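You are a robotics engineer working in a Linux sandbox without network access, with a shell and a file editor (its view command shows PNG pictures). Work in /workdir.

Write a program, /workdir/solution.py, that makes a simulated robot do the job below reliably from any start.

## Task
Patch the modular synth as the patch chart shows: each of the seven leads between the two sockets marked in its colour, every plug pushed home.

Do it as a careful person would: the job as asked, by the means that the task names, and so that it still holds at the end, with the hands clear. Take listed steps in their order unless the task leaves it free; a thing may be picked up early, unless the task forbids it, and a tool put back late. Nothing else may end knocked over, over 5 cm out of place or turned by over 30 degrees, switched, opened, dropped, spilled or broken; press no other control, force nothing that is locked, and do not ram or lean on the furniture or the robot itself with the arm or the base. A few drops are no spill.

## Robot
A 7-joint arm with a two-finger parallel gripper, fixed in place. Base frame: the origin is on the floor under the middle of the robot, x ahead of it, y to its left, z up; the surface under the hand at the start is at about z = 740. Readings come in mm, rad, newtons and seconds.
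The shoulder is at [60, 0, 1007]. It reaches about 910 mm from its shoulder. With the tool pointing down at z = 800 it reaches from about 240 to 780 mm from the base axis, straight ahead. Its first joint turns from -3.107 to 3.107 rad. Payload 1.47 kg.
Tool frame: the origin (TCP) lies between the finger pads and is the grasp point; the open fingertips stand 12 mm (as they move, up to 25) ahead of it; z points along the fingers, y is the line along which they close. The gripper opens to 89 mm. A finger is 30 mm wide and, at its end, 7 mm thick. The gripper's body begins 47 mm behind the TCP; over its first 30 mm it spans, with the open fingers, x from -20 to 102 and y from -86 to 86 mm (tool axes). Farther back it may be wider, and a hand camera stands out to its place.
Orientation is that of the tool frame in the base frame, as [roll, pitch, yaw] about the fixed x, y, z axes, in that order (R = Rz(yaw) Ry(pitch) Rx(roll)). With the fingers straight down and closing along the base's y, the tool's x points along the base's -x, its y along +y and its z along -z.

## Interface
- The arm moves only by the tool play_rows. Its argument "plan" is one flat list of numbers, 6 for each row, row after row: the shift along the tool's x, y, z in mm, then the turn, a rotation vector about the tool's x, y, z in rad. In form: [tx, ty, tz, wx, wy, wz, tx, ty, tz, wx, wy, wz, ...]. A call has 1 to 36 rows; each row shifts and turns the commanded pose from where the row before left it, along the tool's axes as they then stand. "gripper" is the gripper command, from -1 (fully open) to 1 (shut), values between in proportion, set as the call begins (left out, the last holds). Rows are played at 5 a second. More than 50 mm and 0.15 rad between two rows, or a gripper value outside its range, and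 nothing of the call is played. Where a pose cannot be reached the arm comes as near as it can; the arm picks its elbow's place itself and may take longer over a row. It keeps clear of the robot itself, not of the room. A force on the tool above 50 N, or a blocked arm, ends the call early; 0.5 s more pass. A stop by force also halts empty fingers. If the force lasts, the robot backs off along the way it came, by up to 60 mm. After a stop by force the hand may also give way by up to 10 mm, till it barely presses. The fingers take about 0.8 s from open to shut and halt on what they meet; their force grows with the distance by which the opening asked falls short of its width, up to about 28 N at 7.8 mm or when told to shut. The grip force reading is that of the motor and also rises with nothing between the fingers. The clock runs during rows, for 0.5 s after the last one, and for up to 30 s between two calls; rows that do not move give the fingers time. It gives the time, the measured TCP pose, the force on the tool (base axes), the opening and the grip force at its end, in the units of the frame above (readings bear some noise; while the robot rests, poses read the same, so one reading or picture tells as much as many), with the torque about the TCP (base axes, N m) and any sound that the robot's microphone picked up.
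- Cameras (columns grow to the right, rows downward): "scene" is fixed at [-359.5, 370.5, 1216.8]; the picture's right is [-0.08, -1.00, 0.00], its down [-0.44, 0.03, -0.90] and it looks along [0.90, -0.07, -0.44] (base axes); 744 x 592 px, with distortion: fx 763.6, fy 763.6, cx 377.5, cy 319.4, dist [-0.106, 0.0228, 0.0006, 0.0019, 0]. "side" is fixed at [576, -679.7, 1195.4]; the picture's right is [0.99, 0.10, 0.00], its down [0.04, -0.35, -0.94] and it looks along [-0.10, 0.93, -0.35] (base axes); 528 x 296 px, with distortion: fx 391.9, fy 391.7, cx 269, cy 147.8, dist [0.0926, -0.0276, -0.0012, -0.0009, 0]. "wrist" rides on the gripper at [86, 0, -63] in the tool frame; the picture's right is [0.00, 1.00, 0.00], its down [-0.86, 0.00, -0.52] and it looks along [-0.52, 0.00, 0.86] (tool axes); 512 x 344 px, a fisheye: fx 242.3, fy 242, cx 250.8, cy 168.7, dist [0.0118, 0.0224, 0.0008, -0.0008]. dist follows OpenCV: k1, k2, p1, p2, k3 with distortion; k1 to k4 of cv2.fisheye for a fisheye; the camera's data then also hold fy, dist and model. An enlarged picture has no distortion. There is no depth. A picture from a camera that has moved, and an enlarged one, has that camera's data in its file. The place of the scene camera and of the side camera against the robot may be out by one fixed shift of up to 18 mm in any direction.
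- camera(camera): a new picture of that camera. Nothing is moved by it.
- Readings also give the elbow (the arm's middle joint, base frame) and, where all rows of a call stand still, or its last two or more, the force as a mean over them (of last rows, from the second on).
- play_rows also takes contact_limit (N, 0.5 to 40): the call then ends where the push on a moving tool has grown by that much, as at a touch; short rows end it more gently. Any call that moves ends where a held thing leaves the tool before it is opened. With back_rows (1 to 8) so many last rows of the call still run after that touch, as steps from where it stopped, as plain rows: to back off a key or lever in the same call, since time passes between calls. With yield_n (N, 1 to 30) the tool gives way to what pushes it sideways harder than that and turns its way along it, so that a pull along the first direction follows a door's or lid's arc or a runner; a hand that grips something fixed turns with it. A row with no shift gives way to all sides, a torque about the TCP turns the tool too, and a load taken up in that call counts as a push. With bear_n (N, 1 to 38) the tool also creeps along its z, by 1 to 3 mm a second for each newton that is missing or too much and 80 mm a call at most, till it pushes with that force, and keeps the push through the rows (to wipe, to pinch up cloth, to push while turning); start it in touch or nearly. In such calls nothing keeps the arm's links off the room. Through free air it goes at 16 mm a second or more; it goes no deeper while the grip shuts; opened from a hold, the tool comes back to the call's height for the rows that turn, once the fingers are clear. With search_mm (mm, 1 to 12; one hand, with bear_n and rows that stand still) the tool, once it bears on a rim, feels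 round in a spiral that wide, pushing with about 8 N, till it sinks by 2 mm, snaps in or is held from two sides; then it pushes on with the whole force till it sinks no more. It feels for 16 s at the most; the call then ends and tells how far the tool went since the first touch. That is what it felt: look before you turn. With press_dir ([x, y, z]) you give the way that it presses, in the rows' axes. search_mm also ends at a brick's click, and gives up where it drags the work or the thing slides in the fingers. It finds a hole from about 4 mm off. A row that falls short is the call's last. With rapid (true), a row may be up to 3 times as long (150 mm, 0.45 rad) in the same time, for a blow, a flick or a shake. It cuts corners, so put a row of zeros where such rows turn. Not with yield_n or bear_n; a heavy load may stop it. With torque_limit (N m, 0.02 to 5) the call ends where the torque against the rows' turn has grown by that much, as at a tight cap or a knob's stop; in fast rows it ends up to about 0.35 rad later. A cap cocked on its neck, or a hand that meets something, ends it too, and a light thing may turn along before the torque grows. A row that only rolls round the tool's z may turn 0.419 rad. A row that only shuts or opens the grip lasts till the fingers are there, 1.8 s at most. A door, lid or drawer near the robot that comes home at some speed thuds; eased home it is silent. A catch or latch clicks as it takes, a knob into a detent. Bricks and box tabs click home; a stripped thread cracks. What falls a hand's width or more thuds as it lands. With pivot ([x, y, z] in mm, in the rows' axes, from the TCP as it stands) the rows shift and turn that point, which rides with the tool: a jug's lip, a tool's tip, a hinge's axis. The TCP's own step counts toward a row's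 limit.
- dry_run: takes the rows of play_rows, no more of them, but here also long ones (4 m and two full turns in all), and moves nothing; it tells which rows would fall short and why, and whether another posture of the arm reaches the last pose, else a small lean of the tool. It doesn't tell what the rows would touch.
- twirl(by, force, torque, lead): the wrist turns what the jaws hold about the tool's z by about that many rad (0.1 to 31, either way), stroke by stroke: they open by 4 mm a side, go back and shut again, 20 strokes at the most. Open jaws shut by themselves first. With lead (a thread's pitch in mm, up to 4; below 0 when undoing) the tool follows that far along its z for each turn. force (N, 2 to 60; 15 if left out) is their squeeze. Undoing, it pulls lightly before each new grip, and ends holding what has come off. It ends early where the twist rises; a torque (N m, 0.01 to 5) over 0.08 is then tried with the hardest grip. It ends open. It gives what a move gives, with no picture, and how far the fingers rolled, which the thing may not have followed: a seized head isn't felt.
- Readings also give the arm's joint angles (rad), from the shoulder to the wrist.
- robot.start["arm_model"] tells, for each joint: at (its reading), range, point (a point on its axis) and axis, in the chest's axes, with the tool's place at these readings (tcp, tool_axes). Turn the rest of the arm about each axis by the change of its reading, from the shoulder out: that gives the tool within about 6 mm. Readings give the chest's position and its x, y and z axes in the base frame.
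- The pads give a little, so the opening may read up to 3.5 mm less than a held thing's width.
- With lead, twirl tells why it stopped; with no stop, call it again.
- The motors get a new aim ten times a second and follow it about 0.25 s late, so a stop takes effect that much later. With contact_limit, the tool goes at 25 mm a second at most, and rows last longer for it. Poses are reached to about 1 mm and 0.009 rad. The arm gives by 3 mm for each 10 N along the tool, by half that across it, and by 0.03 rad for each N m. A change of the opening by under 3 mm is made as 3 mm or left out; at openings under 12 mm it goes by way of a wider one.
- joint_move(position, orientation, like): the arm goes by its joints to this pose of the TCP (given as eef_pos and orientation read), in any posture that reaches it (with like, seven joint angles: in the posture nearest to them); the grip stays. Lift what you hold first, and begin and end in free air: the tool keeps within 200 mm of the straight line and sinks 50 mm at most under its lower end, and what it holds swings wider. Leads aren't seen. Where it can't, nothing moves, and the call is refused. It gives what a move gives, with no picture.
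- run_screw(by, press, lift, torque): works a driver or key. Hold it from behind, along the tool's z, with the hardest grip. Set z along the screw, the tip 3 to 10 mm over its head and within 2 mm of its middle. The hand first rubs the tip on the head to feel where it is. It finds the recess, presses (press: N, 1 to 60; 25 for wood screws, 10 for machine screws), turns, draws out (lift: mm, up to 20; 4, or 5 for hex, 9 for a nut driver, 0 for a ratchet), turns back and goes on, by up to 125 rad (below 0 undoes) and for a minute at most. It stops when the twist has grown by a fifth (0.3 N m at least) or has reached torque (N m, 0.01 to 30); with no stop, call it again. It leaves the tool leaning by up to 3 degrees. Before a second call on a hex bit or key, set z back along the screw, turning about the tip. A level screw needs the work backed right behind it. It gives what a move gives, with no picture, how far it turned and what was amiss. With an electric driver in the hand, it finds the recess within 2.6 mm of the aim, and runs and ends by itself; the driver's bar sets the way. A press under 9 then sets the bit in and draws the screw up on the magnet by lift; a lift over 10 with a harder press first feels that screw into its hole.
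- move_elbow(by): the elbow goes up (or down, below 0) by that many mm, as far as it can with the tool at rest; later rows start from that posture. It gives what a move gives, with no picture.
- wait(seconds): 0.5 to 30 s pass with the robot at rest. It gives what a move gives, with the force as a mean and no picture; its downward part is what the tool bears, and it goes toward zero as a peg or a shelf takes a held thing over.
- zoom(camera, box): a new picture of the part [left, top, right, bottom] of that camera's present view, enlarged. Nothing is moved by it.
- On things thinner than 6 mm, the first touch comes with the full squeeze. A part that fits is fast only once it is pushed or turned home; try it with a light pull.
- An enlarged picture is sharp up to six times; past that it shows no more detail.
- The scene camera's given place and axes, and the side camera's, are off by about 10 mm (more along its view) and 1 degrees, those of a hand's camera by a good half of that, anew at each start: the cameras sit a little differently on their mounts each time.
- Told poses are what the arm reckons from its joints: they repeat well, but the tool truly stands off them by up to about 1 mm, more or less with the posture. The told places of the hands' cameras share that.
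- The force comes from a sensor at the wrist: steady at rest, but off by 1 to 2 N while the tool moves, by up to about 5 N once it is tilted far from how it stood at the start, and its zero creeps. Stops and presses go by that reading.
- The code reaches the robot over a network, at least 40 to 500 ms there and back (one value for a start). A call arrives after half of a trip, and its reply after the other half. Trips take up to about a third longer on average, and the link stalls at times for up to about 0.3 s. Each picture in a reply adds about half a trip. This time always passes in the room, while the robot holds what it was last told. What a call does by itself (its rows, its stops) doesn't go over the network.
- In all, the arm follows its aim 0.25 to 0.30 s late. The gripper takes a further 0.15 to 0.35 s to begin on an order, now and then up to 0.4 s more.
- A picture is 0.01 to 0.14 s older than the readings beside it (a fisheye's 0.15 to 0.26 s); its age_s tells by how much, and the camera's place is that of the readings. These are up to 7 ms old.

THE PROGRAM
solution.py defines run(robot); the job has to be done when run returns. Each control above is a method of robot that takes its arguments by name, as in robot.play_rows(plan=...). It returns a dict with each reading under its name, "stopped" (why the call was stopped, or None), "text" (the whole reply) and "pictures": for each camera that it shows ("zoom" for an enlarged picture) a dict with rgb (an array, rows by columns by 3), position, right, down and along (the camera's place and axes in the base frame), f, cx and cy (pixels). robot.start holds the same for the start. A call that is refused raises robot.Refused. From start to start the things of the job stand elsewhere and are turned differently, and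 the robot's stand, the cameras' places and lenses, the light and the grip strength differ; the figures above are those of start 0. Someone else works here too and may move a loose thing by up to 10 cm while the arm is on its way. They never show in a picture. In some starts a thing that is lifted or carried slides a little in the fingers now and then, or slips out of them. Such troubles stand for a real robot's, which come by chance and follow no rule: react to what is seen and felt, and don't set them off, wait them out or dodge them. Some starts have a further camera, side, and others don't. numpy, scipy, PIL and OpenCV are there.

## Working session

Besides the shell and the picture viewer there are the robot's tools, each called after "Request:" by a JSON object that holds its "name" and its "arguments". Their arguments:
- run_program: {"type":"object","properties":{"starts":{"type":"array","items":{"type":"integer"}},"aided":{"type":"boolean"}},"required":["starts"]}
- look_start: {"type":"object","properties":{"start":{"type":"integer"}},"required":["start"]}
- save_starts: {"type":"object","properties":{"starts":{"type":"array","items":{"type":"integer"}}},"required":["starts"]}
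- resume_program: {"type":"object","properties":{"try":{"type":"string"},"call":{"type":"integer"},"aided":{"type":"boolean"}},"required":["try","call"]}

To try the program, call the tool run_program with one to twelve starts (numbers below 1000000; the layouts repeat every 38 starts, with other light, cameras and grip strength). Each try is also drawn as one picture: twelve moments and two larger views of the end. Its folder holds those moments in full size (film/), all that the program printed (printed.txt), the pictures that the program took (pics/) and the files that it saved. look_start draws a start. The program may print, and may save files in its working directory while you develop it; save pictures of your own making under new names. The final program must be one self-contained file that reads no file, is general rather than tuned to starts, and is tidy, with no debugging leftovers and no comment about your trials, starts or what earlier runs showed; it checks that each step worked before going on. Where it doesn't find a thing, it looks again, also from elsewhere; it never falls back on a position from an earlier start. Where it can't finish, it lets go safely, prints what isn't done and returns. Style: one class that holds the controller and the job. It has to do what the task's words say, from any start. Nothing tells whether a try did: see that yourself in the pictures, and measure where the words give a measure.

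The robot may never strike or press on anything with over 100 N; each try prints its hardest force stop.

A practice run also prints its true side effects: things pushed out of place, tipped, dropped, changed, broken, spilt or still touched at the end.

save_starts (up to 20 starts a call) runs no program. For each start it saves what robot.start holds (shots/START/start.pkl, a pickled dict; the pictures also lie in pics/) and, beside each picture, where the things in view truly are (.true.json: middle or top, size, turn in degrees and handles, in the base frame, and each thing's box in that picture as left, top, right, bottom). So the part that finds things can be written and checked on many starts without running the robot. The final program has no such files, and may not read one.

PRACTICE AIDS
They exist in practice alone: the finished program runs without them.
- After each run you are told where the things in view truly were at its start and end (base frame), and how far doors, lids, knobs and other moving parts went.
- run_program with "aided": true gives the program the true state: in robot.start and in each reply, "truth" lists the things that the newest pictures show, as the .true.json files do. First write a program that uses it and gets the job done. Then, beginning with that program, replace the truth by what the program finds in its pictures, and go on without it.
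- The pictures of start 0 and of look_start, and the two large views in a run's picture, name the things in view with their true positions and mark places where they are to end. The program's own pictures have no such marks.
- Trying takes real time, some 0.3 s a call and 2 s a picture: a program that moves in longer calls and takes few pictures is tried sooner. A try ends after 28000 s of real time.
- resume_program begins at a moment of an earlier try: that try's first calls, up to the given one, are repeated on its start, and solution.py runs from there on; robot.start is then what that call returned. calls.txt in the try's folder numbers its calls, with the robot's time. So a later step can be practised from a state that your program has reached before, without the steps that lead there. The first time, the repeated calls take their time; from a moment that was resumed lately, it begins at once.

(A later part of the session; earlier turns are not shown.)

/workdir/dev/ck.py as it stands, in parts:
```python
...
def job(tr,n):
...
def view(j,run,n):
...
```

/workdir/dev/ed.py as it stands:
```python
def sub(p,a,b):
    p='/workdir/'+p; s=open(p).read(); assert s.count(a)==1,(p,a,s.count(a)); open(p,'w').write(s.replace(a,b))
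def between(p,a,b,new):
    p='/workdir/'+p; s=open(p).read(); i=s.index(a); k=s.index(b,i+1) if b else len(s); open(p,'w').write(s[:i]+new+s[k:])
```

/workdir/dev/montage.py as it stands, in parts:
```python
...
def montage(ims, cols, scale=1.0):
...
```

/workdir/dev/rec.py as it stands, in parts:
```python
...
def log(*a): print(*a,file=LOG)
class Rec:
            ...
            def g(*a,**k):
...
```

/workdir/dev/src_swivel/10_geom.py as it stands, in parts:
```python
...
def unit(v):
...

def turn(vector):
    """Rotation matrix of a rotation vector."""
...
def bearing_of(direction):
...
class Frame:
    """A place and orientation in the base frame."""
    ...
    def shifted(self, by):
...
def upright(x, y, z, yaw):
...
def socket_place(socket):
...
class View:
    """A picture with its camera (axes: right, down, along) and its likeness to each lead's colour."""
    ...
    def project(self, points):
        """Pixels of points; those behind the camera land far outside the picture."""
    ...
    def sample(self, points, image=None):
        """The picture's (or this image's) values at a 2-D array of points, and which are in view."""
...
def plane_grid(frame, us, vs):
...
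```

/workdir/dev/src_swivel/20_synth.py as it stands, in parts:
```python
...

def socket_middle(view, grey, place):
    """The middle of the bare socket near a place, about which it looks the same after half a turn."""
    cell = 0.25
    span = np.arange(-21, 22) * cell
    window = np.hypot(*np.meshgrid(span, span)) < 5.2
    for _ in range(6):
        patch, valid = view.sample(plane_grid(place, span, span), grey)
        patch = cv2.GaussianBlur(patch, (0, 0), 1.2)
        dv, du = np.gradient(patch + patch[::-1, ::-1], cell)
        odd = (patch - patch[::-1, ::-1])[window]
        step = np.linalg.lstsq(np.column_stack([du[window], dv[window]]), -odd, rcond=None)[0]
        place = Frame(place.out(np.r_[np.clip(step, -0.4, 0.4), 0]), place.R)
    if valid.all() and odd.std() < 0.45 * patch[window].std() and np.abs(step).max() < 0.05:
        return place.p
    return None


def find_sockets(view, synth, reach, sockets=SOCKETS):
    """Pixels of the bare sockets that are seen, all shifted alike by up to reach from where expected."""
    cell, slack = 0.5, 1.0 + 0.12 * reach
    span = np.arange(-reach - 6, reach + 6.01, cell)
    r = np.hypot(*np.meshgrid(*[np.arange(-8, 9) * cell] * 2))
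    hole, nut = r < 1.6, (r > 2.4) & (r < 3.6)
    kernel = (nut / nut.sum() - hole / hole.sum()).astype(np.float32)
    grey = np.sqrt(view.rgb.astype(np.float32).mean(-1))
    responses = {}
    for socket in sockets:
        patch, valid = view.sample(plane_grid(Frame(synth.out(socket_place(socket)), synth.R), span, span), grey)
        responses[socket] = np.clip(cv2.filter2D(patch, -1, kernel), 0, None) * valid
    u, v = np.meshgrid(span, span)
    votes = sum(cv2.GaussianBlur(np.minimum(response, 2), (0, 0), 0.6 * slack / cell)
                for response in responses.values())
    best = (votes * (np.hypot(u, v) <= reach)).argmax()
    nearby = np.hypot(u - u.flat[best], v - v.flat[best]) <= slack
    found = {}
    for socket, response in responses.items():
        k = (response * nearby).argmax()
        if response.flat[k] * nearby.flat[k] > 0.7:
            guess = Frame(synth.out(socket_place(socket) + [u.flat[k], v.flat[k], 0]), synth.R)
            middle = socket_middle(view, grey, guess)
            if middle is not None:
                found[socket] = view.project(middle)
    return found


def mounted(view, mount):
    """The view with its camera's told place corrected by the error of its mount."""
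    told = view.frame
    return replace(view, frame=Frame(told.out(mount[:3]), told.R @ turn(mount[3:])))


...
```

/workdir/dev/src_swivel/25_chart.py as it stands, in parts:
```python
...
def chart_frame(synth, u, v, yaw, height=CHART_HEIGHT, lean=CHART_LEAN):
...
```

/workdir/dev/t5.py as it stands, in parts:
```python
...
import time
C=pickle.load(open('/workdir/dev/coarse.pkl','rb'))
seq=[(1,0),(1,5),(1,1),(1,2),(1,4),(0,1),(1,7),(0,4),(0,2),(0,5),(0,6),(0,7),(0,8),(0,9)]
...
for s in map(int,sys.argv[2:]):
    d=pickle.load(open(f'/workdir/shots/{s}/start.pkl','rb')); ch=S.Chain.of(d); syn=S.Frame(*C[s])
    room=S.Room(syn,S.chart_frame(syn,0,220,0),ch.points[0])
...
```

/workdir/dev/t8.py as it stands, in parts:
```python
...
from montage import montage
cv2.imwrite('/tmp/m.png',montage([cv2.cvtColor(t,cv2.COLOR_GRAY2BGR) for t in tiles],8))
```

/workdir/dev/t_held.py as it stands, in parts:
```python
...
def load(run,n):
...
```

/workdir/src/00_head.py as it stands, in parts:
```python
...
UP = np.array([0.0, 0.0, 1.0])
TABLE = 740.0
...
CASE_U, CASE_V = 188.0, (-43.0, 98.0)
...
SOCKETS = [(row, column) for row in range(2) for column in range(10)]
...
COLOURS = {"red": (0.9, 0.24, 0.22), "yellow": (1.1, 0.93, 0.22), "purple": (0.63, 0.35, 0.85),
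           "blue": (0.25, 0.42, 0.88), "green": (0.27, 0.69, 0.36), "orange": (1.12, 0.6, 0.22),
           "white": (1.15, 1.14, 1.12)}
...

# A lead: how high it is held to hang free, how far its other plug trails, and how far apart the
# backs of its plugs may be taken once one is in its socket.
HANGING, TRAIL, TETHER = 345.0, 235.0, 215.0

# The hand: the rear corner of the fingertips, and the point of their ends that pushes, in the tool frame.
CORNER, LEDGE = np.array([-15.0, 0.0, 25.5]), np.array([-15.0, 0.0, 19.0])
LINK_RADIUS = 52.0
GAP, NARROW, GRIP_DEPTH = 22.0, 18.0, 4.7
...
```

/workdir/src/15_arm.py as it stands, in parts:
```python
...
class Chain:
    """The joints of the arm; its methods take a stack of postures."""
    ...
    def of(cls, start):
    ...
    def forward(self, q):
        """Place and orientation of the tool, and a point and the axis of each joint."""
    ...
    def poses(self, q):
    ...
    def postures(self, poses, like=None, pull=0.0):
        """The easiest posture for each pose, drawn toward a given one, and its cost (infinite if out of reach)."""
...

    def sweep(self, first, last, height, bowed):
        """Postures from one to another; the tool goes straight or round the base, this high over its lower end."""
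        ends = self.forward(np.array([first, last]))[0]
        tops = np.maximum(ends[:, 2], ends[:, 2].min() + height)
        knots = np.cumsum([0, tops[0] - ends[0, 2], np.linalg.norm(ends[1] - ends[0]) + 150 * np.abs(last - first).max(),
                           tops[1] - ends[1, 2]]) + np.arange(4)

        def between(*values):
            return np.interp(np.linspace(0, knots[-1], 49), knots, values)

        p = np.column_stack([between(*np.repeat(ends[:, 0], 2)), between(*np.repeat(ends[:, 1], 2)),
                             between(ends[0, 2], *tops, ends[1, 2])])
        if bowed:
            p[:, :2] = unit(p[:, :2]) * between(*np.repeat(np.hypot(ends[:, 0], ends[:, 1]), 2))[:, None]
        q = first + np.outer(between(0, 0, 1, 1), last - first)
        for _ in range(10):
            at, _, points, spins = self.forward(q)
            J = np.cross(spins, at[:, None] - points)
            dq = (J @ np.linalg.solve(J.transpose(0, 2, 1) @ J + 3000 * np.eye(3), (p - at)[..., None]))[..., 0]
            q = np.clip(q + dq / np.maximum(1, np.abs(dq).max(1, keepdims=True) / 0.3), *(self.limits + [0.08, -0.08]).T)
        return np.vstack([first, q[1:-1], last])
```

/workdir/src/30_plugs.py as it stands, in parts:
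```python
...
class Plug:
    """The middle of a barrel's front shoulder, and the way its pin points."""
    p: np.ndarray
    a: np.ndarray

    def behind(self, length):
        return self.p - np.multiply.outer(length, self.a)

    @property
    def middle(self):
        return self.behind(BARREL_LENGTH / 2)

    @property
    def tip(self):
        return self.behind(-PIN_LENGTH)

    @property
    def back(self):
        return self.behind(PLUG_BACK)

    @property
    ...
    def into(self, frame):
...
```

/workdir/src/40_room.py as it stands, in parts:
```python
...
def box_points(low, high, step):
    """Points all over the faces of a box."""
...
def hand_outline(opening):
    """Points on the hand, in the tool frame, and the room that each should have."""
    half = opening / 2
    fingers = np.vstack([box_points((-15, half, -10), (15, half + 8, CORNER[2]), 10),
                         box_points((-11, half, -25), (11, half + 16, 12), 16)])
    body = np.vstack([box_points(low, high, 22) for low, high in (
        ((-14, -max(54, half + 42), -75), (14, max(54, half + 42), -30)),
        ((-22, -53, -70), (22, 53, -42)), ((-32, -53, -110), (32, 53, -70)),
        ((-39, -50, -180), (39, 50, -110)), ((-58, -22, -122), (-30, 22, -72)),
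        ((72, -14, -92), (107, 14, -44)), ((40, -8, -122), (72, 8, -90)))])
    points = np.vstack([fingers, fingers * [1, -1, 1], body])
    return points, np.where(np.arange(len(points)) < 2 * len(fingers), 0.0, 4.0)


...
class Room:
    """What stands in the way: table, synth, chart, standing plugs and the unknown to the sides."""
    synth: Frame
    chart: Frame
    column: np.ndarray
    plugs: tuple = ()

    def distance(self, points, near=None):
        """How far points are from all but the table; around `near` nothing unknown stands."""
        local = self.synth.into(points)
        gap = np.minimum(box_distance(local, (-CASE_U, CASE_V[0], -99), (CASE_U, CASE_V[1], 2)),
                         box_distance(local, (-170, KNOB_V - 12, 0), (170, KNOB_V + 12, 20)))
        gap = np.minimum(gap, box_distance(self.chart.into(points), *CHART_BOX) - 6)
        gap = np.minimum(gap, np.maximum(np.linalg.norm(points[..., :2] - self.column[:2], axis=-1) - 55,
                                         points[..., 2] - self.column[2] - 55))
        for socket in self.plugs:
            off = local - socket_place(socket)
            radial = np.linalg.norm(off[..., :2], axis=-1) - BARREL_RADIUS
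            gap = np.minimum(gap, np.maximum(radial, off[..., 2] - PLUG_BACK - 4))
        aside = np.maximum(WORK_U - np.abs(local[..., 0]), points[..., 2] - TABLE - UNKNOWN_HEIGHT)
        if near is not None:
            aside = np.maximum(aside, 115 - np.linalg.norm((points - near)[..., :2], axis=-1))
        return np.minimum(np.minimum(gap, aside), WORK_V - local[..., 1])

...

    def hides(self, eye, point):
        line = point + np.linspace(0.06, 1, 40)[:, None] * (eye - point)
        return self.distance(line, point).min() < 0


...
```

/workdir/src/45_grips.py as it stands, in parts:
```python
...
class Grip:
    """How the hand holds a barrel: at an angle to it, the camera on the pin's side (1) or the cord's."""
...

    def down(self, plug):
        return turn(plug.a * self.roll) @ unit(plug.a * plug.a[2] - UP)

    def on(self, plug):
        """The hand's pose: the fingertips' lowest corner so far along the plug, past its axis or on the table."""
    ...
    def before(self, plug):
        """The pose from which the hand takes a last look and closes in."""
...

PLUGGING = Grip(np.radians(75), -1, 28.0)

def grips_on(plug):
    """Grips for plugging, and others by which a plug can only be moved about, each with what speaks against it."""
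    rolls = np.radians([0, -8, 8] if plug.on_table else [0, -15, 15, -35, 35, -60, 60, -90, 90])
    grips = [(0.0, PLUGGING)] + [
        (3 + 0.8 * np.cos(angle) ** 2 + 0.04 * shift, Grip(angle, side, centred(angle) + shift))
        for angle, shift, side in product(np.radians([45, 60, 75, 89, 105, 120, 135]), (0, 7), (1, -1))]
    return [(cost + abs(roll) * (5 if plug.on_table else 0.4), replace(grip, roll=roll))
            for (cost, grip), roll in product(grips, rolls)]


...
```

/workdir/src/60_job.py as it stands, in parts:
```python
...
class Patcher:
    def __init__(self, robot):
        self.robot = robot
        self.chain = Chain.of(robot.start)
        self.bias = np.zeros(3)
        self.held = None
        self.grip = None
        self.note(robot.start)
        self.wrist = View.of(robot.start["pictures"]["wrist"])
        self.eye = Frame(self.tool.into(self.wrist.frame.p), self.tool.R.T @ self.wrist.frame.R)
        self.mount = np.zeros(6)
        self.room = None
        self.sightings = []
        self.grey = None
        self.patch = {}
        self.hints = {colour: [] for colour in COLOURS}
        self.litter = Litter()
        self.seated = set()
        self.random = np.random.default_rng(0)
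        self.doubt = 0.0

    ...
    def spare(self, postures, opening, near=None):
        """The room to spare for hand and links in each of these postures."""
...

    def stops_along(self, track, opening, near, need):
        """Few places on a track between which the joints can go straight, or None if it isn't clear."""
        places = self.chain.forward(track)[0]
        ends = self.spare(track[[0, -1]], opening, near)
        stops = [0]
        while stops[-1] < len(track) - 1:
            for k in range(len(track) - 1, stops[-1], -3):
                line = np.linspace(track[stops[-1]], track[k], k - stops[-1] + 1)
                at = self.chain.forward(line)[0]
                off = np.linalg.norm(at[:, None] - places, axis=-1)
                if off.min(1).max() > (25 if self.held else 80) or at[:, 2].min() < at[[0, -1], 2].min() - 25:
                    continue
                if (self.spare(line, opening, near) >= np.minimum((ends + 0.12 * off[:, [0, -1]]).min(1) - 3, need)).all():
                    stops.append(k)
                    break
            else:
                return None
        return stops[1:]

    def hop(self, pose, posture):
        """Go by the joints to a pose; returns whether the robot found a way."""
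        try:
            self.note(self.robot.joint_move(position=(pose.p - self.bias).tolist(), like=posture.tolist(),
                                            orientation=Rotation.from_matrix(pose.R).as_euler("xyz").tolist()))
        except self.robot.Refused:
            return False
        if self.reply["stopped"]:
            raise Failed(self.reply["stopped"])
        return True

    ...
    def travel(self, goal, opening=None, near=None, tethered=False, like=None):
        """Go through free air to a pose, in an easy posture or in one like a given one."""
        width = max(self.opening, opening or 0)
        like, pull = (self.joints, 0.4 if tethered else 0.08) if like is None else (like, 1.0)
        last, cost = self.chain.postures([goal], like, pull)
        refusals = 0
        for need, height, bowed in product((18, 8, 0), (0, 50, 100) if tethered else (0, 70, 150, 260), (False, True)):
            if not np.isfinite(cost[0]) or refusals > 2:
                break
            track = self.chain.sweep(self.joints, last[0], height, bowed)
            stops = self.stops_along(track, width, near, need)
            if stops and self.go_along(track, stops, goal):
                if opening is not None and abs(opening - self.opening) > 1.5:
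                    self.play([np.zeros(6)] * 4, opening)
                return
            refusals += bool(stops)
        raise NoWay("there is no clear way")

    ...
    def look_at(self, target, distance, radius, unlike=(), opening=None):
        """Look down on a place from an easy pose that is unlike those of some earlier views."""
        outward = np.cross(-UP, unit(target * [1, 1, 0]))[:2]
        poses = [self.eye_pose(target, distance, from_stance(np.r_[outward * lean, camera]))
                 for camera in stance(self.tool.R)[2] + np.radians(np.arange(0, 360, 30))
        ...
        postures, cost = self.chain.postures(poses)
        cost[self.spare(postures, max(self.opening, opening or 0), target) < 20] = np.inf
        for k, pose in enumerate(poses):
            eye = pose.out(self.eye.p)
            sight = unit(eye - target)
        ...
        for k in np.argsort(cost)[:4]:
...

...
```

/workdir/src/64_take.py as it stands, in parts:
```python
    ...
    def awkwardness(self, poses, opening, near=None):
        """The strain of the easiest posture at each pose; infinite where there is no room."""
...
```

```bash
cd /workdir && grep -h REFUSED runs/02[5-9]*/log.txt runs/030*/log.txt | sed 's/.*\(\[[^]]*\]\)$/\1/' | sed 's/  */ /g' | sort | uniq -c | sort -rn | head -70 | awk '{printf "%s | ", $0; if(NR%3==0) print ""}'; echo; python3 - <<'E'
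import re,glob,numpy as np
Q=[]
for f in glob.glob('/workdir/runs/02[5-9]*/log.txt')+glob.glob('/workdir/runs/030*/log.txt'):
    for m in re.finditer(r'joint_move.*q=(\[[^]]*\])',open(f).read()): Q.append(eval(m.group(1)))
Q=np.array(Q); print(len(Q),Q.min(0),Q.max(0)); print(Q[np.argsort(-Q[:,3])[:12]])
E
```

```text
      3 [-0.7 -1.2 1.1 3. 1.3 1.2 1.5] |       3 [-0.7 -1.2 1. 3. 1.2 1.2 1.4] |       3 [-0.7 -1.1 1. 3. 1.2 1.1 1.3] | 
      3 [-0.7 -1.1 1. 3. 1.1 1.1 1.3] |       3 [-0.6 -1. 0.9 2.9 1.1 1.1 1.2] |       3  [26] joint_move REFUSED it found no way there; nothing moved | 
      2 [-0.7 -1.2 1.1 3.1 1.3 1.2 1.6] |       2 [-0.6 -1.2 1. 3. 1.3 1.1 1.4] |       2 [-0.6 -1.1 1. 3. 1.2 1.1 1.2] | 
      2 [-0.6 -1.1 0.9 3. 1.1 1.1 1. ] |       2 [-0.5 -1.1 0.9 3. 1.1 1. 0.8] |       2 [ 1.1 0.5 -0.3 3. 1.1 -1.3 0.4] | 
      2  [130] joint_move REFUSED it found no way there; nothing moved |       1 [-1.1 0.4 0.2 2.7 -0.9 -1.1 -0.2] |       1 [-1.1 0.3 0.2 2.8 -0.9 -1. -0.2] | 
      1 [-1. 0.2 0.1 2.8 -0.8 -1. -0.2] |       1 [-1. 0.2 0.1 2.8 -0.8 -0.9 -0.2] |       1 [-0.7 -1.8 0.4 2.9 0.8 1.4 1.7] | 
      1 [-0.6 -1.7 0.5 2.9 0.9 1.4 1.7] |       1 [-0.6 -1.6 0.5 3. 0.9 1.4 1.7] |       1 [-0.6 -1.5 0.7 3.1 1. 1.4 1.7] | 
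      1 [-0.6 -1.4 0.9 3.1 1.2 1.3 1.7] |       1 [-0.6 -1. -0. 2.6 0. 1.3 -0.2] |       1 [ 0.9 0. -0.2 3.1 1. -1. 0.4] | 
      1 [ 0.9 -0.1 -0.2 3.1 1. -0.9 0.4] |       1 [ 0.8 -0.2 -0.2 3.1 1. -0.8 0.4] |       1 [ 0.7 0. -0. 2.2 -0.2 0.9 -0.7] | 
      1 [ 0.7 -0.3 -0.2 3.1 1. -0.7 0.4] |       1 [ 0.6 0. -0. 2.2 -0.2 0.9 -0.8] |       1 [ 0.6 -0.5 -0.2 3.1 1. -0.5 0.4] | 
      1 [ 0.4 -0.3 0.1 2.8 -0.4 0.5 -0.7] |       1 [ 0.4 -0.3 0.1 2.7 -0.4 0.6 -0.8] |       1 [ 0.2 0.5 0.2 2.8 -0.4 -1.3 -0.2] | 
      1 [ 0.1 0.4 0. 2.6 -0.8 -1. -0. ] |       1 [ 0.1 0.3 0. 2.7 -0.7 -0.9 -0.1] |       1 [ 0.1 0.3 0. 2.6 -0.8 -1. -0.1] | 
      1 [ 0.1 0.2 0. 2.7 -0.7 -0.8 -0.1] |       1  [75] joint_move REFUSED it found no way there; nothing moved |       1  [74] joint_move REFUSED it found no way there; nothing moved | 
      1  [153] joint_move REFUSED it found no way there; nothing moved |       1  [152] joint_move REFUSED it found no way there; nothing moved |       1  [151] joint_move REFUSED it found no way there; nothing moved | 
      1  [150] joint_move REFUSED it found no way there; nothing moved |       1  [149] joint_move REFUSED it found no way there; nothing moved |       1  [148] joint_move REFUSED it found no way there; nothing moved | 
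      1  [147] joint_move REFUSED it found no way there; nothing moved |       1  [146] joint_move REFUSED it found no way there; nothing moved |       1  [145] joint_move REFUSED it found no way there; nothing moved | 
      1  [144] joint_move REFUSED it found no way there; nothing moved |       1  [143] joint_move REFUSED it found no way there; nothing moved |       1  [142] joint_move REFUSED it found no way there; nothing moved | 
      1  [141] joint_move REFUSED it found no way there; nothing moved |       1  [140] joint_move REFUSED it found no way there; nothing moved |       1  [139] joint_move REFUSED it found no way there; nothing moved | 
      1  [138] joint_move REFUSED it found no way there; nothing moved |       1  [137] joint_move REFUSED it found no way there; nothing moved |       1  [136] joint_move REFUSED it found no way there; nothing moved | 
      1  [135] joint_move REFUSED it found no way there; nothing moved |       1  [134] joint_move REFUSED it found no way there; nothing moved |       1  [133] joint_move REFUSED it found no way there; nothing moved | 
      1  [132] joint_move REFUSED it found no way there; nothing moved |       1  [131] joint_move REFUSED it found no way there; nothing moved |       1  [105] joint_move REFUSED it found no way there; nothing moved | 

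739 [-1.7 -1.2 -1.2  0.5 -1.6 -1.6 -2.7] [1.9 1.2 0.8 3.1 2.4 1.9 2.5]
[[-1.1  0.   0.1  3.1 -0.8 -0.9 -0.4]
 [-1.3 -0.3  0.2  3.1 -1.1 -1.6 -1. ]
 [ 0.5 -0.6 -0.8  3.1 -0.4 -0.3  1.4]
 [ 0.9  0.1 -0.3  3.1  0.7 -1.1  0.8]
 [-0.8 -0.1  0.   3.1 -1.  -0.9 -0.3]
 [-0.8 -0.3 -0.3  3.1 -1.6 -0.9 -1.1]
 [ 0.  -0.6 -0.2  3.  -0.9  0.4 -1.9]
 [ 0.2 -0.   0.1  3.  -0.6 -0.6 -0.5]
 [ 1.  -0.3  0.   3.   0.1  0.5  1.5]
 [-0.6  0.1  0.1  3.  -0.8 -0.9 -0.3]
 [ 0.3  0.1  0.2  3.  -0.4 -0.9  0.4]
 [-1.   0.4  0.1  3.  -1.1 -1.3 -0.3]]
```

```bash
cd /workdir/dev && grep -B8 'best_grip .Plug(.333.4' ../runs/030_start12/log.txt | grep joint_move | tail -1 | cut -c1-200; grep 'best_grip .Plug(.333.4' ../runs/030_start12/log.txt | head -1; cat > t9.py <<'E'
from ck import *
from S import *
j=job('030_start12',248)
plug=Plug(np.array([333.4,-7,749.2]),unit([-.7,-.27,-.65])); g=Grip(np.radians(75),-1,28,np.radians(35))
goal=g.before(plug); print(goal.p,goal.R[:,2],goal.R[:,0],j.room.synth.into(goal.p),j.joints)
last,c=j.chain.postures([goal],j.joints,.08); print(last,c,j.spare(last,22,plug.middle),j.chain.postures([goal]))
for h in (0,70,150):
    t=j.chain.sweep(j.joints,last[0],h,False); print(h,j.spare(t,22,plug.middle)[::3].round(),j.stops_along(t,22,plug.middle,0))
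E
python3 t9.py
```

```text
   [243 t=343.6] joint_move 0  p=[263.3, 52.8, 934.8] F=[0.0, -0.2, 0.4] w=22.1 q=[0.3, -1.0, -0.0, 2.9, -0.0, 1.3, -2.1]   
< best_grip [Plug([333.48  -7.   749.29],[-0.72 -0.23 -0.66]),Grip(75,-1,28,35)]
[301.17  28.08 817.84] [ 0.5  -0.4  -0.77] [0.86 0.17 0.47] [-170.79 -119.04   24.61] [ 0.3  -0.99 -0.03  2.67 -0.03  1.46 -2.11]
[[ 1.12  0.1   0.02  2.96  1.91 -0.72 -0.87]] [0.8] [32.79] (array([[ 1.12,  0.1 ,  0.02,  2.96,  1.91, -0.72, -0.87]]), array([0.52]))
0 [ 87.  91.  93.  91.  73.  49.  28.   5.  11.   4. -21. -31. -11.   5.  16.   9.  33.] None
70 [ 87.  90.  89.  87.  72.  51.  26.   7.   6. -50. -26. -18.  -2.  12.  15.  19.  33.] None
150 [ 87.  88.  85.  80.  56.  38.   3.   3. -53. -12. -16.  -6.  20.  24.  17.  17.  33.] None
```

```bash
cd /workdir/dev && cat > t10.py <<'E'
from ck import *
from S import *
from montage import montage
C=pickle.load(open('/workdir/dev/coarse.pkl','rb'))
tiles=[]
for s in map(int,sys.argv[1:]):
    d=pickle.load(open(f'/workdir/shots/{s}/start.pkl','rb')); syn=Frame(*C[s]); v=View.of(d['pictures']['scene'])
    us,vs=np.arange(-520,521,2.6),np.arange(200,-480,-2.6)
    im,ok=v.sample(plane_grid(Frame(syn.p*[1,1,0]+UP*740,syn.R),us,vs)); im=(im*ok[...,None]).astype(np.uint8)[...,::-1].copy()
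    for vv in (-100,-200,-300): cv2.line(im,(0,int((200-vv)/2.6)),(400,int((200-vv)/2.6)),(255,255,0),1)
    b=syn.into(np.zeros(3)); cv2.putText(im,f'{s} base {b[0]:.0f},{b[1]:.0f}',(3,14),0,.5,(0,255,255),1); tiles.append(im)
cv2.imwrite('/tmp/m.png',montage(tiles,4))
E
python3 t10.py 0 1 2 3 4 5 8 9 11 12 14 23
```

```text
(no output)
```

View /tmp/m.png

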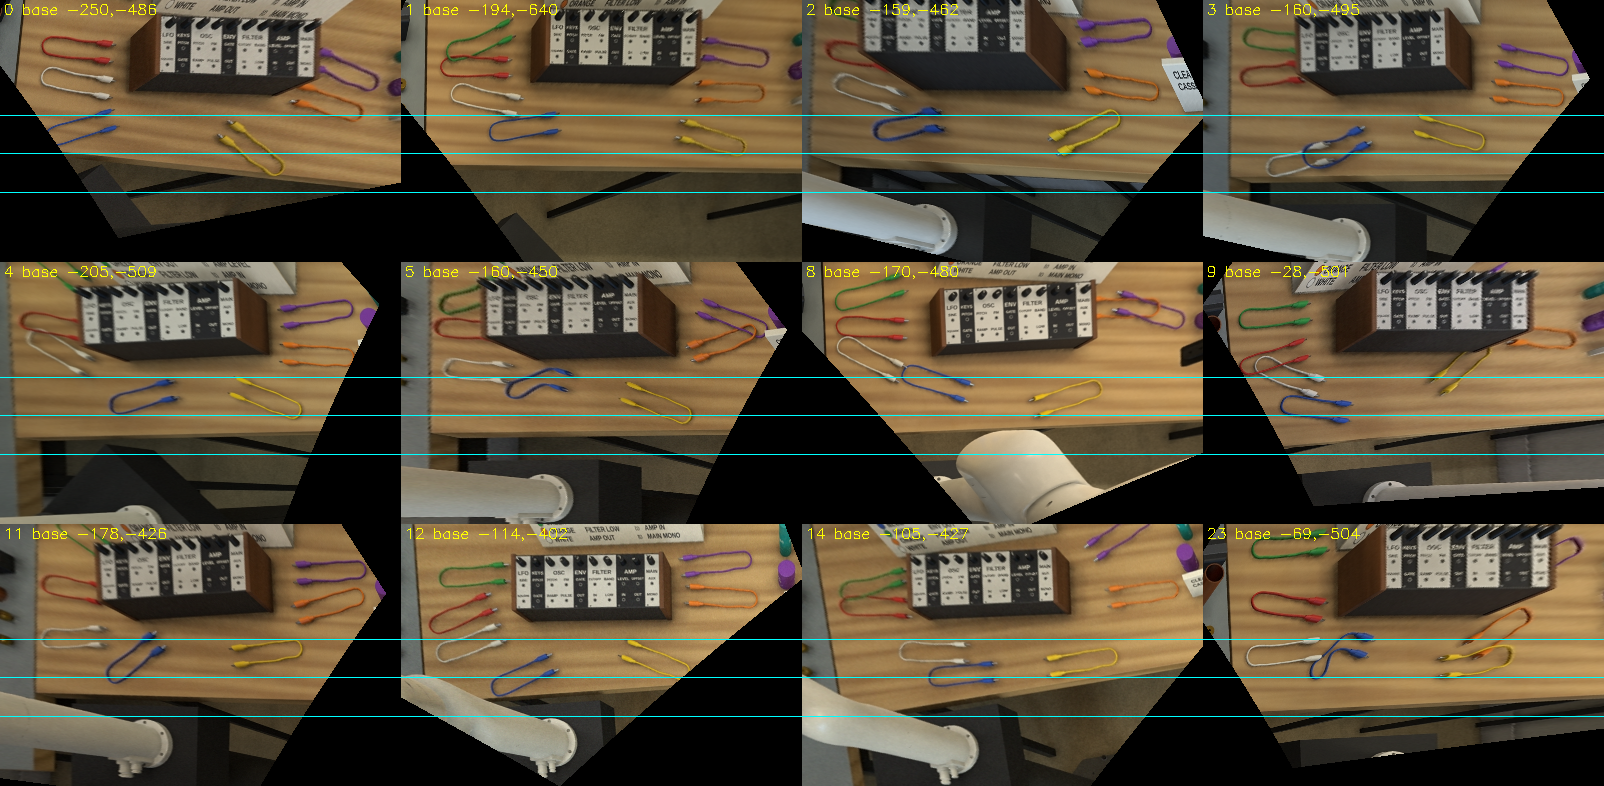

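```bash
cd /workdir && ls shots/3 shots/3/pics; python3 - <<'E'
import json
d=json.load(open('/workdir/shots/3/pics/000_scene.true.json'))
print(type(d)); 
for t in (d if isinstance(d,list) else d['things'])[:40]: print(str(t)[:190])
E
ls dev; cat dev/truth.py 2>/dev/null | head -40
```

```text
shots/3:
pics
start.pkl

shots/3/pics:
000_scene.json
000_scene.png
000_scene.true.json
000_side.json
000_side.png
000_side.true.json
000_wrist.json
000_wrist.png
000_wrist.true.json
<class 'dict'>
{'name': 'red patch lead', 'centre': [507.0, 228.0, 742.0], 'corners': [[485.0, 281.0, 742.0], [489.0, 154.0, 745.0], [533.0, 157.0, 745.0], [518.0, 285.0, 742.0]], 'top_z': 745.0, 'box': [2
{'name': 'red patch plug', 'centre': [491.0, 130.0, 745.0], 'size': [10.0, 10.0, 50.0], 'yaw': -173.0, 'tilt': 90, 'foot_top_z': [740.0, 750.0], 'box': [288, 319, 305, 330]}
{'name': 'red patch plug', 'centre': [535.0, 133.0, 745.0], 'size': [10.0, 10.0, 50.0], 'yaw': -174.0, 'tilt': 90, 'foot_top_z': [740.0, 750.0], 'box': [309, 313, 323, 319]}
{'name': 'yellow patch lead', 'centre': [338.0, -301.0, 742.0], 'corners': [[305.0, -353.0, 742.0], [335.0, -364.0, 742.0], [379.0, -236.0, 745.0], [337.0, -224.0, 745.0]], 'top_z': 745.0, '
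{'name': 'yellow patch plug', 'centre': [343.0, -201.0, 745.0], 'size': [10.0, 10.0, 50.0], 'yaw': 167.0, 'tilt': 90, 'foot_top_z': [740.0, 750.0], 'box': [332, 430, 349, 452]}
{'name': 'yellow patch plug', 'centre': [386.0, -213.0, 745.0], 'size': [10.0, 10.0, 50.0], 'yaw': 167.0, 'tilt': 90, 'foot_top_z': [740.0, 750.0], 'box': [366, 422, 384, 444]}
{'name': 'purple patch lead', 'centre': [527.0, -519.0, 742.0], 'corners': [[498.0, -573.0, 742.0], [529.0, -582.0, 742.0], [562.0, -451.0, 745.0], [519.0, -443.0, 745.0]], 'top_z': 745.0, '
{'name': 'purple patch plug', 'centre': [523.0, -419.0, 745.0], 'size': [10.0, 10.0, 50.0], 'yaw': 172.0, 'tilt': 90, 'foot_top_z': [740.0, 750.0], 'box': [565, 457, 596, 481]}
{'name': 'purple patch plug', 'centre': [566.0, -427.0, 745.0], 'size': [10.0, 10.0, 50.0], 'yaw': 173.0, 'tilt': 90, 'foot_top_z': [740.0, 750.0], 'box': [594, 447, 626, 471]}
{'name': 'blue patch lead', 'centre': [298.0, 48.0, 745.0], 'corners': [[261.0, 88.0, 747.0], [305.0, -28.0, 745.0], [344.0, -9.0, 745.0], [302.0, 102.0, 749.0]], 'top_z': 749.0, 'box': [176
{'name': 'blue patch plug', 'centre': [315.0, -50.0, 745.0], 'size': [10.0, 10.0, 50.0], 'yaw': -152.0, 'tilt': 90, 'foot_top_z': [740.0, 750.0], 'box': [241, 393, 274, 405]}
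{'name': 'blue patch plug', 'centre': [355.0, -30.0, 745.0], 'size': [10.0, 10.0, 50.0], 'yaw': 120.0, 'tilt': 90, 'foot_top_z': [740.0, 750.0], 'box': [260, 380, 291, 391]}
{'name': 'green patch lead', 'centre': [603.0, 218.0, 742.0], 'corners': [[570.0, 149.0, 745.0], [613.0, 143.0, 745.0], [628.0, 273.0, 742.0], [594.0, 279.0, 742.0]], 'top_z': 745.0, 'box': 
{'name': 'green patch plug', 'centre': [566.0, 126.0, 745.0], 'size': [10.0, 10.0, 50.0], 'yaw': 174.0, 'tilt': 90, 'foot_top_z': [740.0, 750.0]}
{'name': 'green patch plug', 'centre': [609.0, 119.0, 745.0], 'size': [10.0, 10.0, 50.0], 'yaw': 174.0, 'tilt': 90, 'foot_top_z': [740.0, 750.0]}
{'name': 'orange patch lead', 'centre': [443.0, -506.0, 742.0], 'corners': [[419.0, -563.0, 742.0], [450.0, -569.0, 742.0], [473.0, -436.0, 745.0], [429.0, -431.0, 745.0]], 'top_z': 745.0, '
_sol.py
cal12.pkl
ck.py
coarse.pkl
col.py
data.py
e1.py
e2.py
e3.py
e4.py
e5.py
e6.py
e7.py
e8.py
e9.py
ed.py
geo.py
hi.sh
kin.py
lib0.py
load.py
mk.py
montage.py
out
pic.py
rec.py
show.sh
src_swivel
t1.py
t10.py
t2.py
t3.py
t4.py
t5.py
t6.py
t7.py
t8.py
t9.py
t_cal.py
t_ch.py
t_ch0.py
t_coarse.py
t_col.py
t_gr.py
t_held.py
t_held2.py
t_kin.py
t_pl.py
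t_pl2.py
t_pl3.py
t_pl4.py
```

```bash
cd /workdir/dev && python3 - <<'E'
from ed import *
sub('src/40_room.py','''        ((72, -14, -92), (107, 14, -44)), ((40, -8, -122), (72, 8, -90)))])
    points = np.vstack([fingers, fingers * [1, -1, 1], body])
''','''        ((40, -8, -122), (72, 8, -90)))])
    camera = CAMERA + box_points((-14, -14, -27), (14, 14, 0), 14) @ turn([0, CAMERA_TILT, 0]).T
    points = np.vstack([fingers, fingers * [1, -1, 1], body, camera])
''')
sub('src/40_room.py','0.0, 4.0)','0.0, 3.0)')
sub('src/40_room.py','(CASE_U, CASE_V[1], 2))','(CASE_U, CASE_V[1], 0))')
sub('src/00_head.py','LINK_RADIUS = 52.0','CAMERA, CAMERA_TILT, LINK_RADIUS = np.array([86.0, 0.0, -63.0]), -0.54, 52.0')
E
cat > t11.py <<'E'
from ck import *
from S import *
C=pickle.load(open('/workdir/dev/coarse.pkl','rb'))
def plugs(s):
    T={}
    for f in glob.glob(f'/workdir/shots/{s}/pics/*.true.json'):
        for t in json.load(open(f))['things']: T[(t['name'],tuple(t['centre']))]=t
    out={}
    for c in COLOURS:
        L=[t for (n,_),t in T.items() if n==c+' patch lead']; P=[t for (n,_),t in T.items() if n==c+' patch plug']
        if not L: continue
        for p in P:
            cs=np.array(L[0]['corners']); k=np.linalg.norm(cs-p['centre'],axis=1).argmin(); a=unit((np.array(p['centre'])-cs[k])*[1,1,0])
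            out.setdefault(c,[]).append(Plug(np.array(p['centre'])*[1,1,0]+UP*745.5+11*a,a))
    return out
def bare(s):
    d=pickle.load(open(f'/workdir/shots/{s}/start.pkl','rb')); j=Patcher.__new__(Patcher); j.chain=Chain.of(d); syn=Frame(*C[s])
    j.room=Room(syn,chart_frame(syn,0,220,0),j.chain.points[0]); return j
if __name__=='__main__':
  for s in range(28):
    j=bare(s); row=[]
    for c,ps in plugs(s).items():
        best=[]
        for th in (75,79):
            g=Grip(np.radians(th),-1,28.)
            best.append(min(j.awkwardness([g.on(p),g.before(p)],GAP,p.behind(60)).max() for p in ps))
        if best[0]>0.7: row.append(f'{c} {best[0]:.1f}/{best[1]:.1f} r={np.hypot(*ps[0].p[:2]):.0f} out={-ps[0].a@unit(ps[0].p*[1,1,0]):.1f}')
    print(s,'; '.join(row))
E
python3 t11.py
```

```text
0 green inf/inf r=706 out=-0.0
1 purple inf/inf r=800 out=0.4
2 
3 
4 purple inf/0.1 r=717 out=0.7
5 blue inf/inf r=351 out=0.2
6 purple inf/inf r=757 out=0.9
7 purple inf/inf r=724 out=0.8
8 
9 purple inf/inf r=719 out=0.8
10 green inf/inf r=726 out=0.2
11 
12 blue inf/inf r=247 out=-0.4
13 
14 purple inf/0.1 r=672 out=0.9; blue 3.3/2.7 r=259 out=-0.4
15 green inf/inf r=721 out=0.3
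16 
17 purple inf/0.2 r=745 out=0.4
18 green inf/inf r=746 out=-0.3
19 
20 
21 
22 
23 
24 
25 purple inf/inf r=772 out=0.2; green inf/inf r=763 out=0.1
26 purple inf/0.2 r=739 out=0.5
27 green inf/0.1 r=699 out=0.5
```

```bash
cd /workdir/dev && python3 - <<'E'
from ed import *
# --- sockets
sub('src/20_synth.py','def socket_middle(view, grey, place):','def socket_middle(view, grey, place, radius):')
sub('src/20_synth.py','span, span)) < 5.2','span, span)) < radius')
sub('src/20_synth.py','def find_sockets(view, synth, reach, sockets=SOCKETS):','def find_sockets(view, synth, reach, sockets=SOCKETS, radius=5.2):')
sub('src/20_synth.py','socket_middle(view, grey, guess)','socket_middle(view, grey, guess, radius)')
sub('src/20_synth.py','''def mounted(view, mount):''','''def find_edge(view, synth):
    """A frame on the table's front edge, with its y axis pointing inward."""
    rgb = view.rgb.astype(np.float32)
    warmth, vs = np.clip(rgb[..., 0] - rgb[..., 2], 0, None), np.arange(-400, -129, 3.0)
    step = np.repeat([-1.0, 1.0], 10)
    found = []
    for yaw in bearing_of(synth.R[:, 0]) + np.radians(np.arange(-16, 16.1, 1)):
        frame = upright(*synth.p[:2], TABLE, yaw)
        values, valid = view.sample(plane_grid(frame, np.arange(-220, 221, 10.0), vs), warmth)
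        rise = ndimage.correlate1d(values, step, axis=0) * ndimage.minimum_filter1d(valid, len(step), axis=0)
        found.append((rise.mean(1).max(), frame.shifted(frame.R[:, 1] * vs[rise.mean(1).argmax()])))
    return max(found, key=lambda pair: pair[0])[1]


def mounted(view, mount):''')
# --- sweep
between('src/15_arm.py','    def sweep(','        q = first + np.outer','''    def sweep(self, first, last, height, radius):
        """Postures from one to another, with the tool this high over its lower end.

        It goes straight, or, given a radius, round the base and at least so far from it.
        """
        ends = self.forward(np.array([first, last]))[0]
        radii = np.hypot(ends[:, 0], ends[:, 1])
        tops = np.column_stack([ends[:, :2] * np.maximum(1, radius / radii)[:, None],
                                np.maximum(ends[:, 2], ends[:, 2].min() + height)])
        corners = np.vstack([ends[0], tops, ends[1]])
        lengths = np.linalg.norm(np.diff(corners, axis=0), axis=1) + [1, 1 + 150 * np.abs(last - first).max(), 1]

        def between(*values):
            return np.interp(np.linspace(0, lengths.sum(), 49), np.r_[0, np.cumsum(lengths)], values)

        p = np.column_stack([between(*values) for values in corners.T])
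        if radius:
            p[:, :2] = unit(p[:, :2]) * between(*np.hypot(corners[:, 0], corners[:, 1]))[:, None]
''')
# --- room
sub('src/40_room.py','''    plugs: tuple = ()
''','''    plugs: tuple = ()
    edge: Frame = None
''')
sub('src/40_room.py','''    def hides(self, eye, point):''','''    def from_loops(self, poses):
        """How far the hand is, at each pose, from where the cords of the standing plugs may loop."""
        outline = hand_outline(GAP)[0][::3]
        local = self.synth.into([pose.out(outline) for pose in poses])
        gap = np.full(len(poses), 200.0)
        for socket in self.plugs:
            radial = np.linalg.norm((local - socket_place(socket))[..., :2], axis=-1)
            gap = np.minimum(gap, np.maximum(radial - LOOP_RADIUS, local[..., 2] - LOOP_HEIGHT).min(1))
        return gap

    def on_table(self, points):
        """How far places are within the free part of the table."""
        level = points * [1, 1, 0] + UP * (TABLE + 45)
        return np.minimum(self.distance(level), self.edge.into(level)[..., 1])

    def hides(self, eye, point):''')
sub('src/00_head.py','''HANGING, TRAIL, TETHER = 345.0, 235.0, 215.0
''','''HANGING, TETHER = 345.0, 215.0

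# How far around a standing plug, and how high over the panel, its cord may loop.
LOOP_RADIUS, LOOP_HEIGHT = 85.0, 160.0
''')
sub('src/00_head.py','''# A lead: how high it is held to hang free, how far its other plug trails, and how far apart the
# backs of its plugs may be taken once one is in its socket.''','''# A lead: how high it is held to hang free, and how far apart its plugs' backs may be once one is in.''')
# --- grips
sub('src/45_grips.py','''    def down(self, plug):''','''    @property
    def for_plugging(self):
        return replace(self, roll=0.0) in PLUGGING

    def down(self, plug):''')
sub('src/45_grips.py','PLUGGING = Grip(np.radians(75), -1, 28.0)','PLUGGING = [Grip(np.radians(angle), -1, 28.0) for angle in (75, 79, 68)]')
sub('src/45_grips.py','grips = [(0.0, PLUGGING)] + [','grips = list(zip((0.0, 0.3, 0.5), PLUGGING)) + [')
# --- travel
between('src/60_job.py','    def stops_along(','    def hop(','''    def stops_along(self, track, opening, near, needs):
        """Few places on a track between which the joints can go straight, or None if it isn't clear.

        `needs` is the room wanted from solid things and from loops of cord; near the ends, less will do.
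        """
        def gaps(postures):
            return np.column_stack([self.spare(postures, opening, near), self.room.from_loops(self.chain.poses(postures))])

        places, ends, stops = self.chain.forward(track)[0], gaps(track[[0, -1]]) - [3, 15], [0]
        while stops[-1] < len(track) - 1:
            for k in range(len(track) - 1, stops[-1], -3):
                line = np.linspace(track[stops[-1]], track[k], k - stops[-1] + 1)
                at = self.chain.forward(line)[0]
                off = np.linalg.norm(at[:, None] - places, axis=-1)
                if off.min(1).max() > (25 if self.held else 80) or at[:, 2].min() < at[[0, -1], 2].min() - 25:
                    continue
                if (gaps(line) >= np.minimum((ends + 0.12 * off[:, [0, -1], None]).min(1), needs)).all():
                    stops.append(k)
                    break
            else:
                return None
        return stops[1:]

''')
between('src/60_job.py','        refusals = 0\n','            if stops and self.go_along','''        routes = product((0, 50, 100), (0, 1)) if tethered else product((0, 70, 150, 260), (0, 1, 470))
        refusals = 0
        for needs, (height, radius) in product(((18, 0), (8, 0), (8, -np.inf), (0, -np.inf)), routes):
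            if not np.isfinite(cost[0]) or refusals > 8:
                break
            track = self.chain.sweep(self.joints, last[0], height, radius)
            stops = self.stops_along(track, width, near, needs)
''')
sub('src/60_job.py','''target) < 20] = np.inf
''','''target) < 20] = np.inf
        cost += np.maximum(0, -self.room.from_loops(poses)) / 20
''')
sub('src/62_find.py','''                continue
            for colour in COLOURS:
                for level''','''                continue
            if self.room.edge is None and v < -100:
                self.room.edge = find_edge(view, self.room.synth)
            for colour in COLOURS:
                for level''')
E
cat > t12.py <<'E'
from ck import *
from S import *
from montage import montage
import pic
tiles=[]
for run in ['030_start0','030_start1','030_start12','030_start8']:
    ck=int(re.search(r'CK (\d+) prepared',open(f'/workdir/runs/{run}/log.txt').read()).group(1)); j=job(run,ck)
    f=pic.before(run,'CK .* prepared',3)[1]; v=view(j,run,int(f.split('/')[-1].split('_')[0])); e=find_edge(v,j.room.synth)
    im=v.rgb[...,::-1].copy(); px=v.project(e.out([[u,0,0] for u in range(-300,301,30)])).astype(int)
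    for p in px: cv2.circle(im,tuple(map(int,p)),2,(255,255,0),-1)
    print(j.room.synth.into(e.p)); tiles.append(im)
    socks=[tuple(eval(m)) for m in re.findall(r'> socket_in V (\[.*\])',open(f'/workdir/runs/{run}/log.txt').read())]
    print([len(find_sockets(view(j,run,int(f.split('/')[-1].split('_')[0])),j.room.synth,4,[s],3.5)) for f,s in zip(pic.before(run,'> socket_in',1),socks)])
cv2.imwrite('/tmp/m.png',montage(tiles,4,.7))
E
python3 t12.py
```

```text
[ -15.56 -222.46  -53.18]
[1, 1, 1, 1, 1, 1, 1]
[   0.   -250.    -52.78]
[1, 1, 1, 1, 1, 1, 1]
[  15.35 -219.46  -53.23]
[1, 1, 1, 1, 1, 1]
[  -4.05 -231.96  -53.31]
[1, 1, 1, 1]
```

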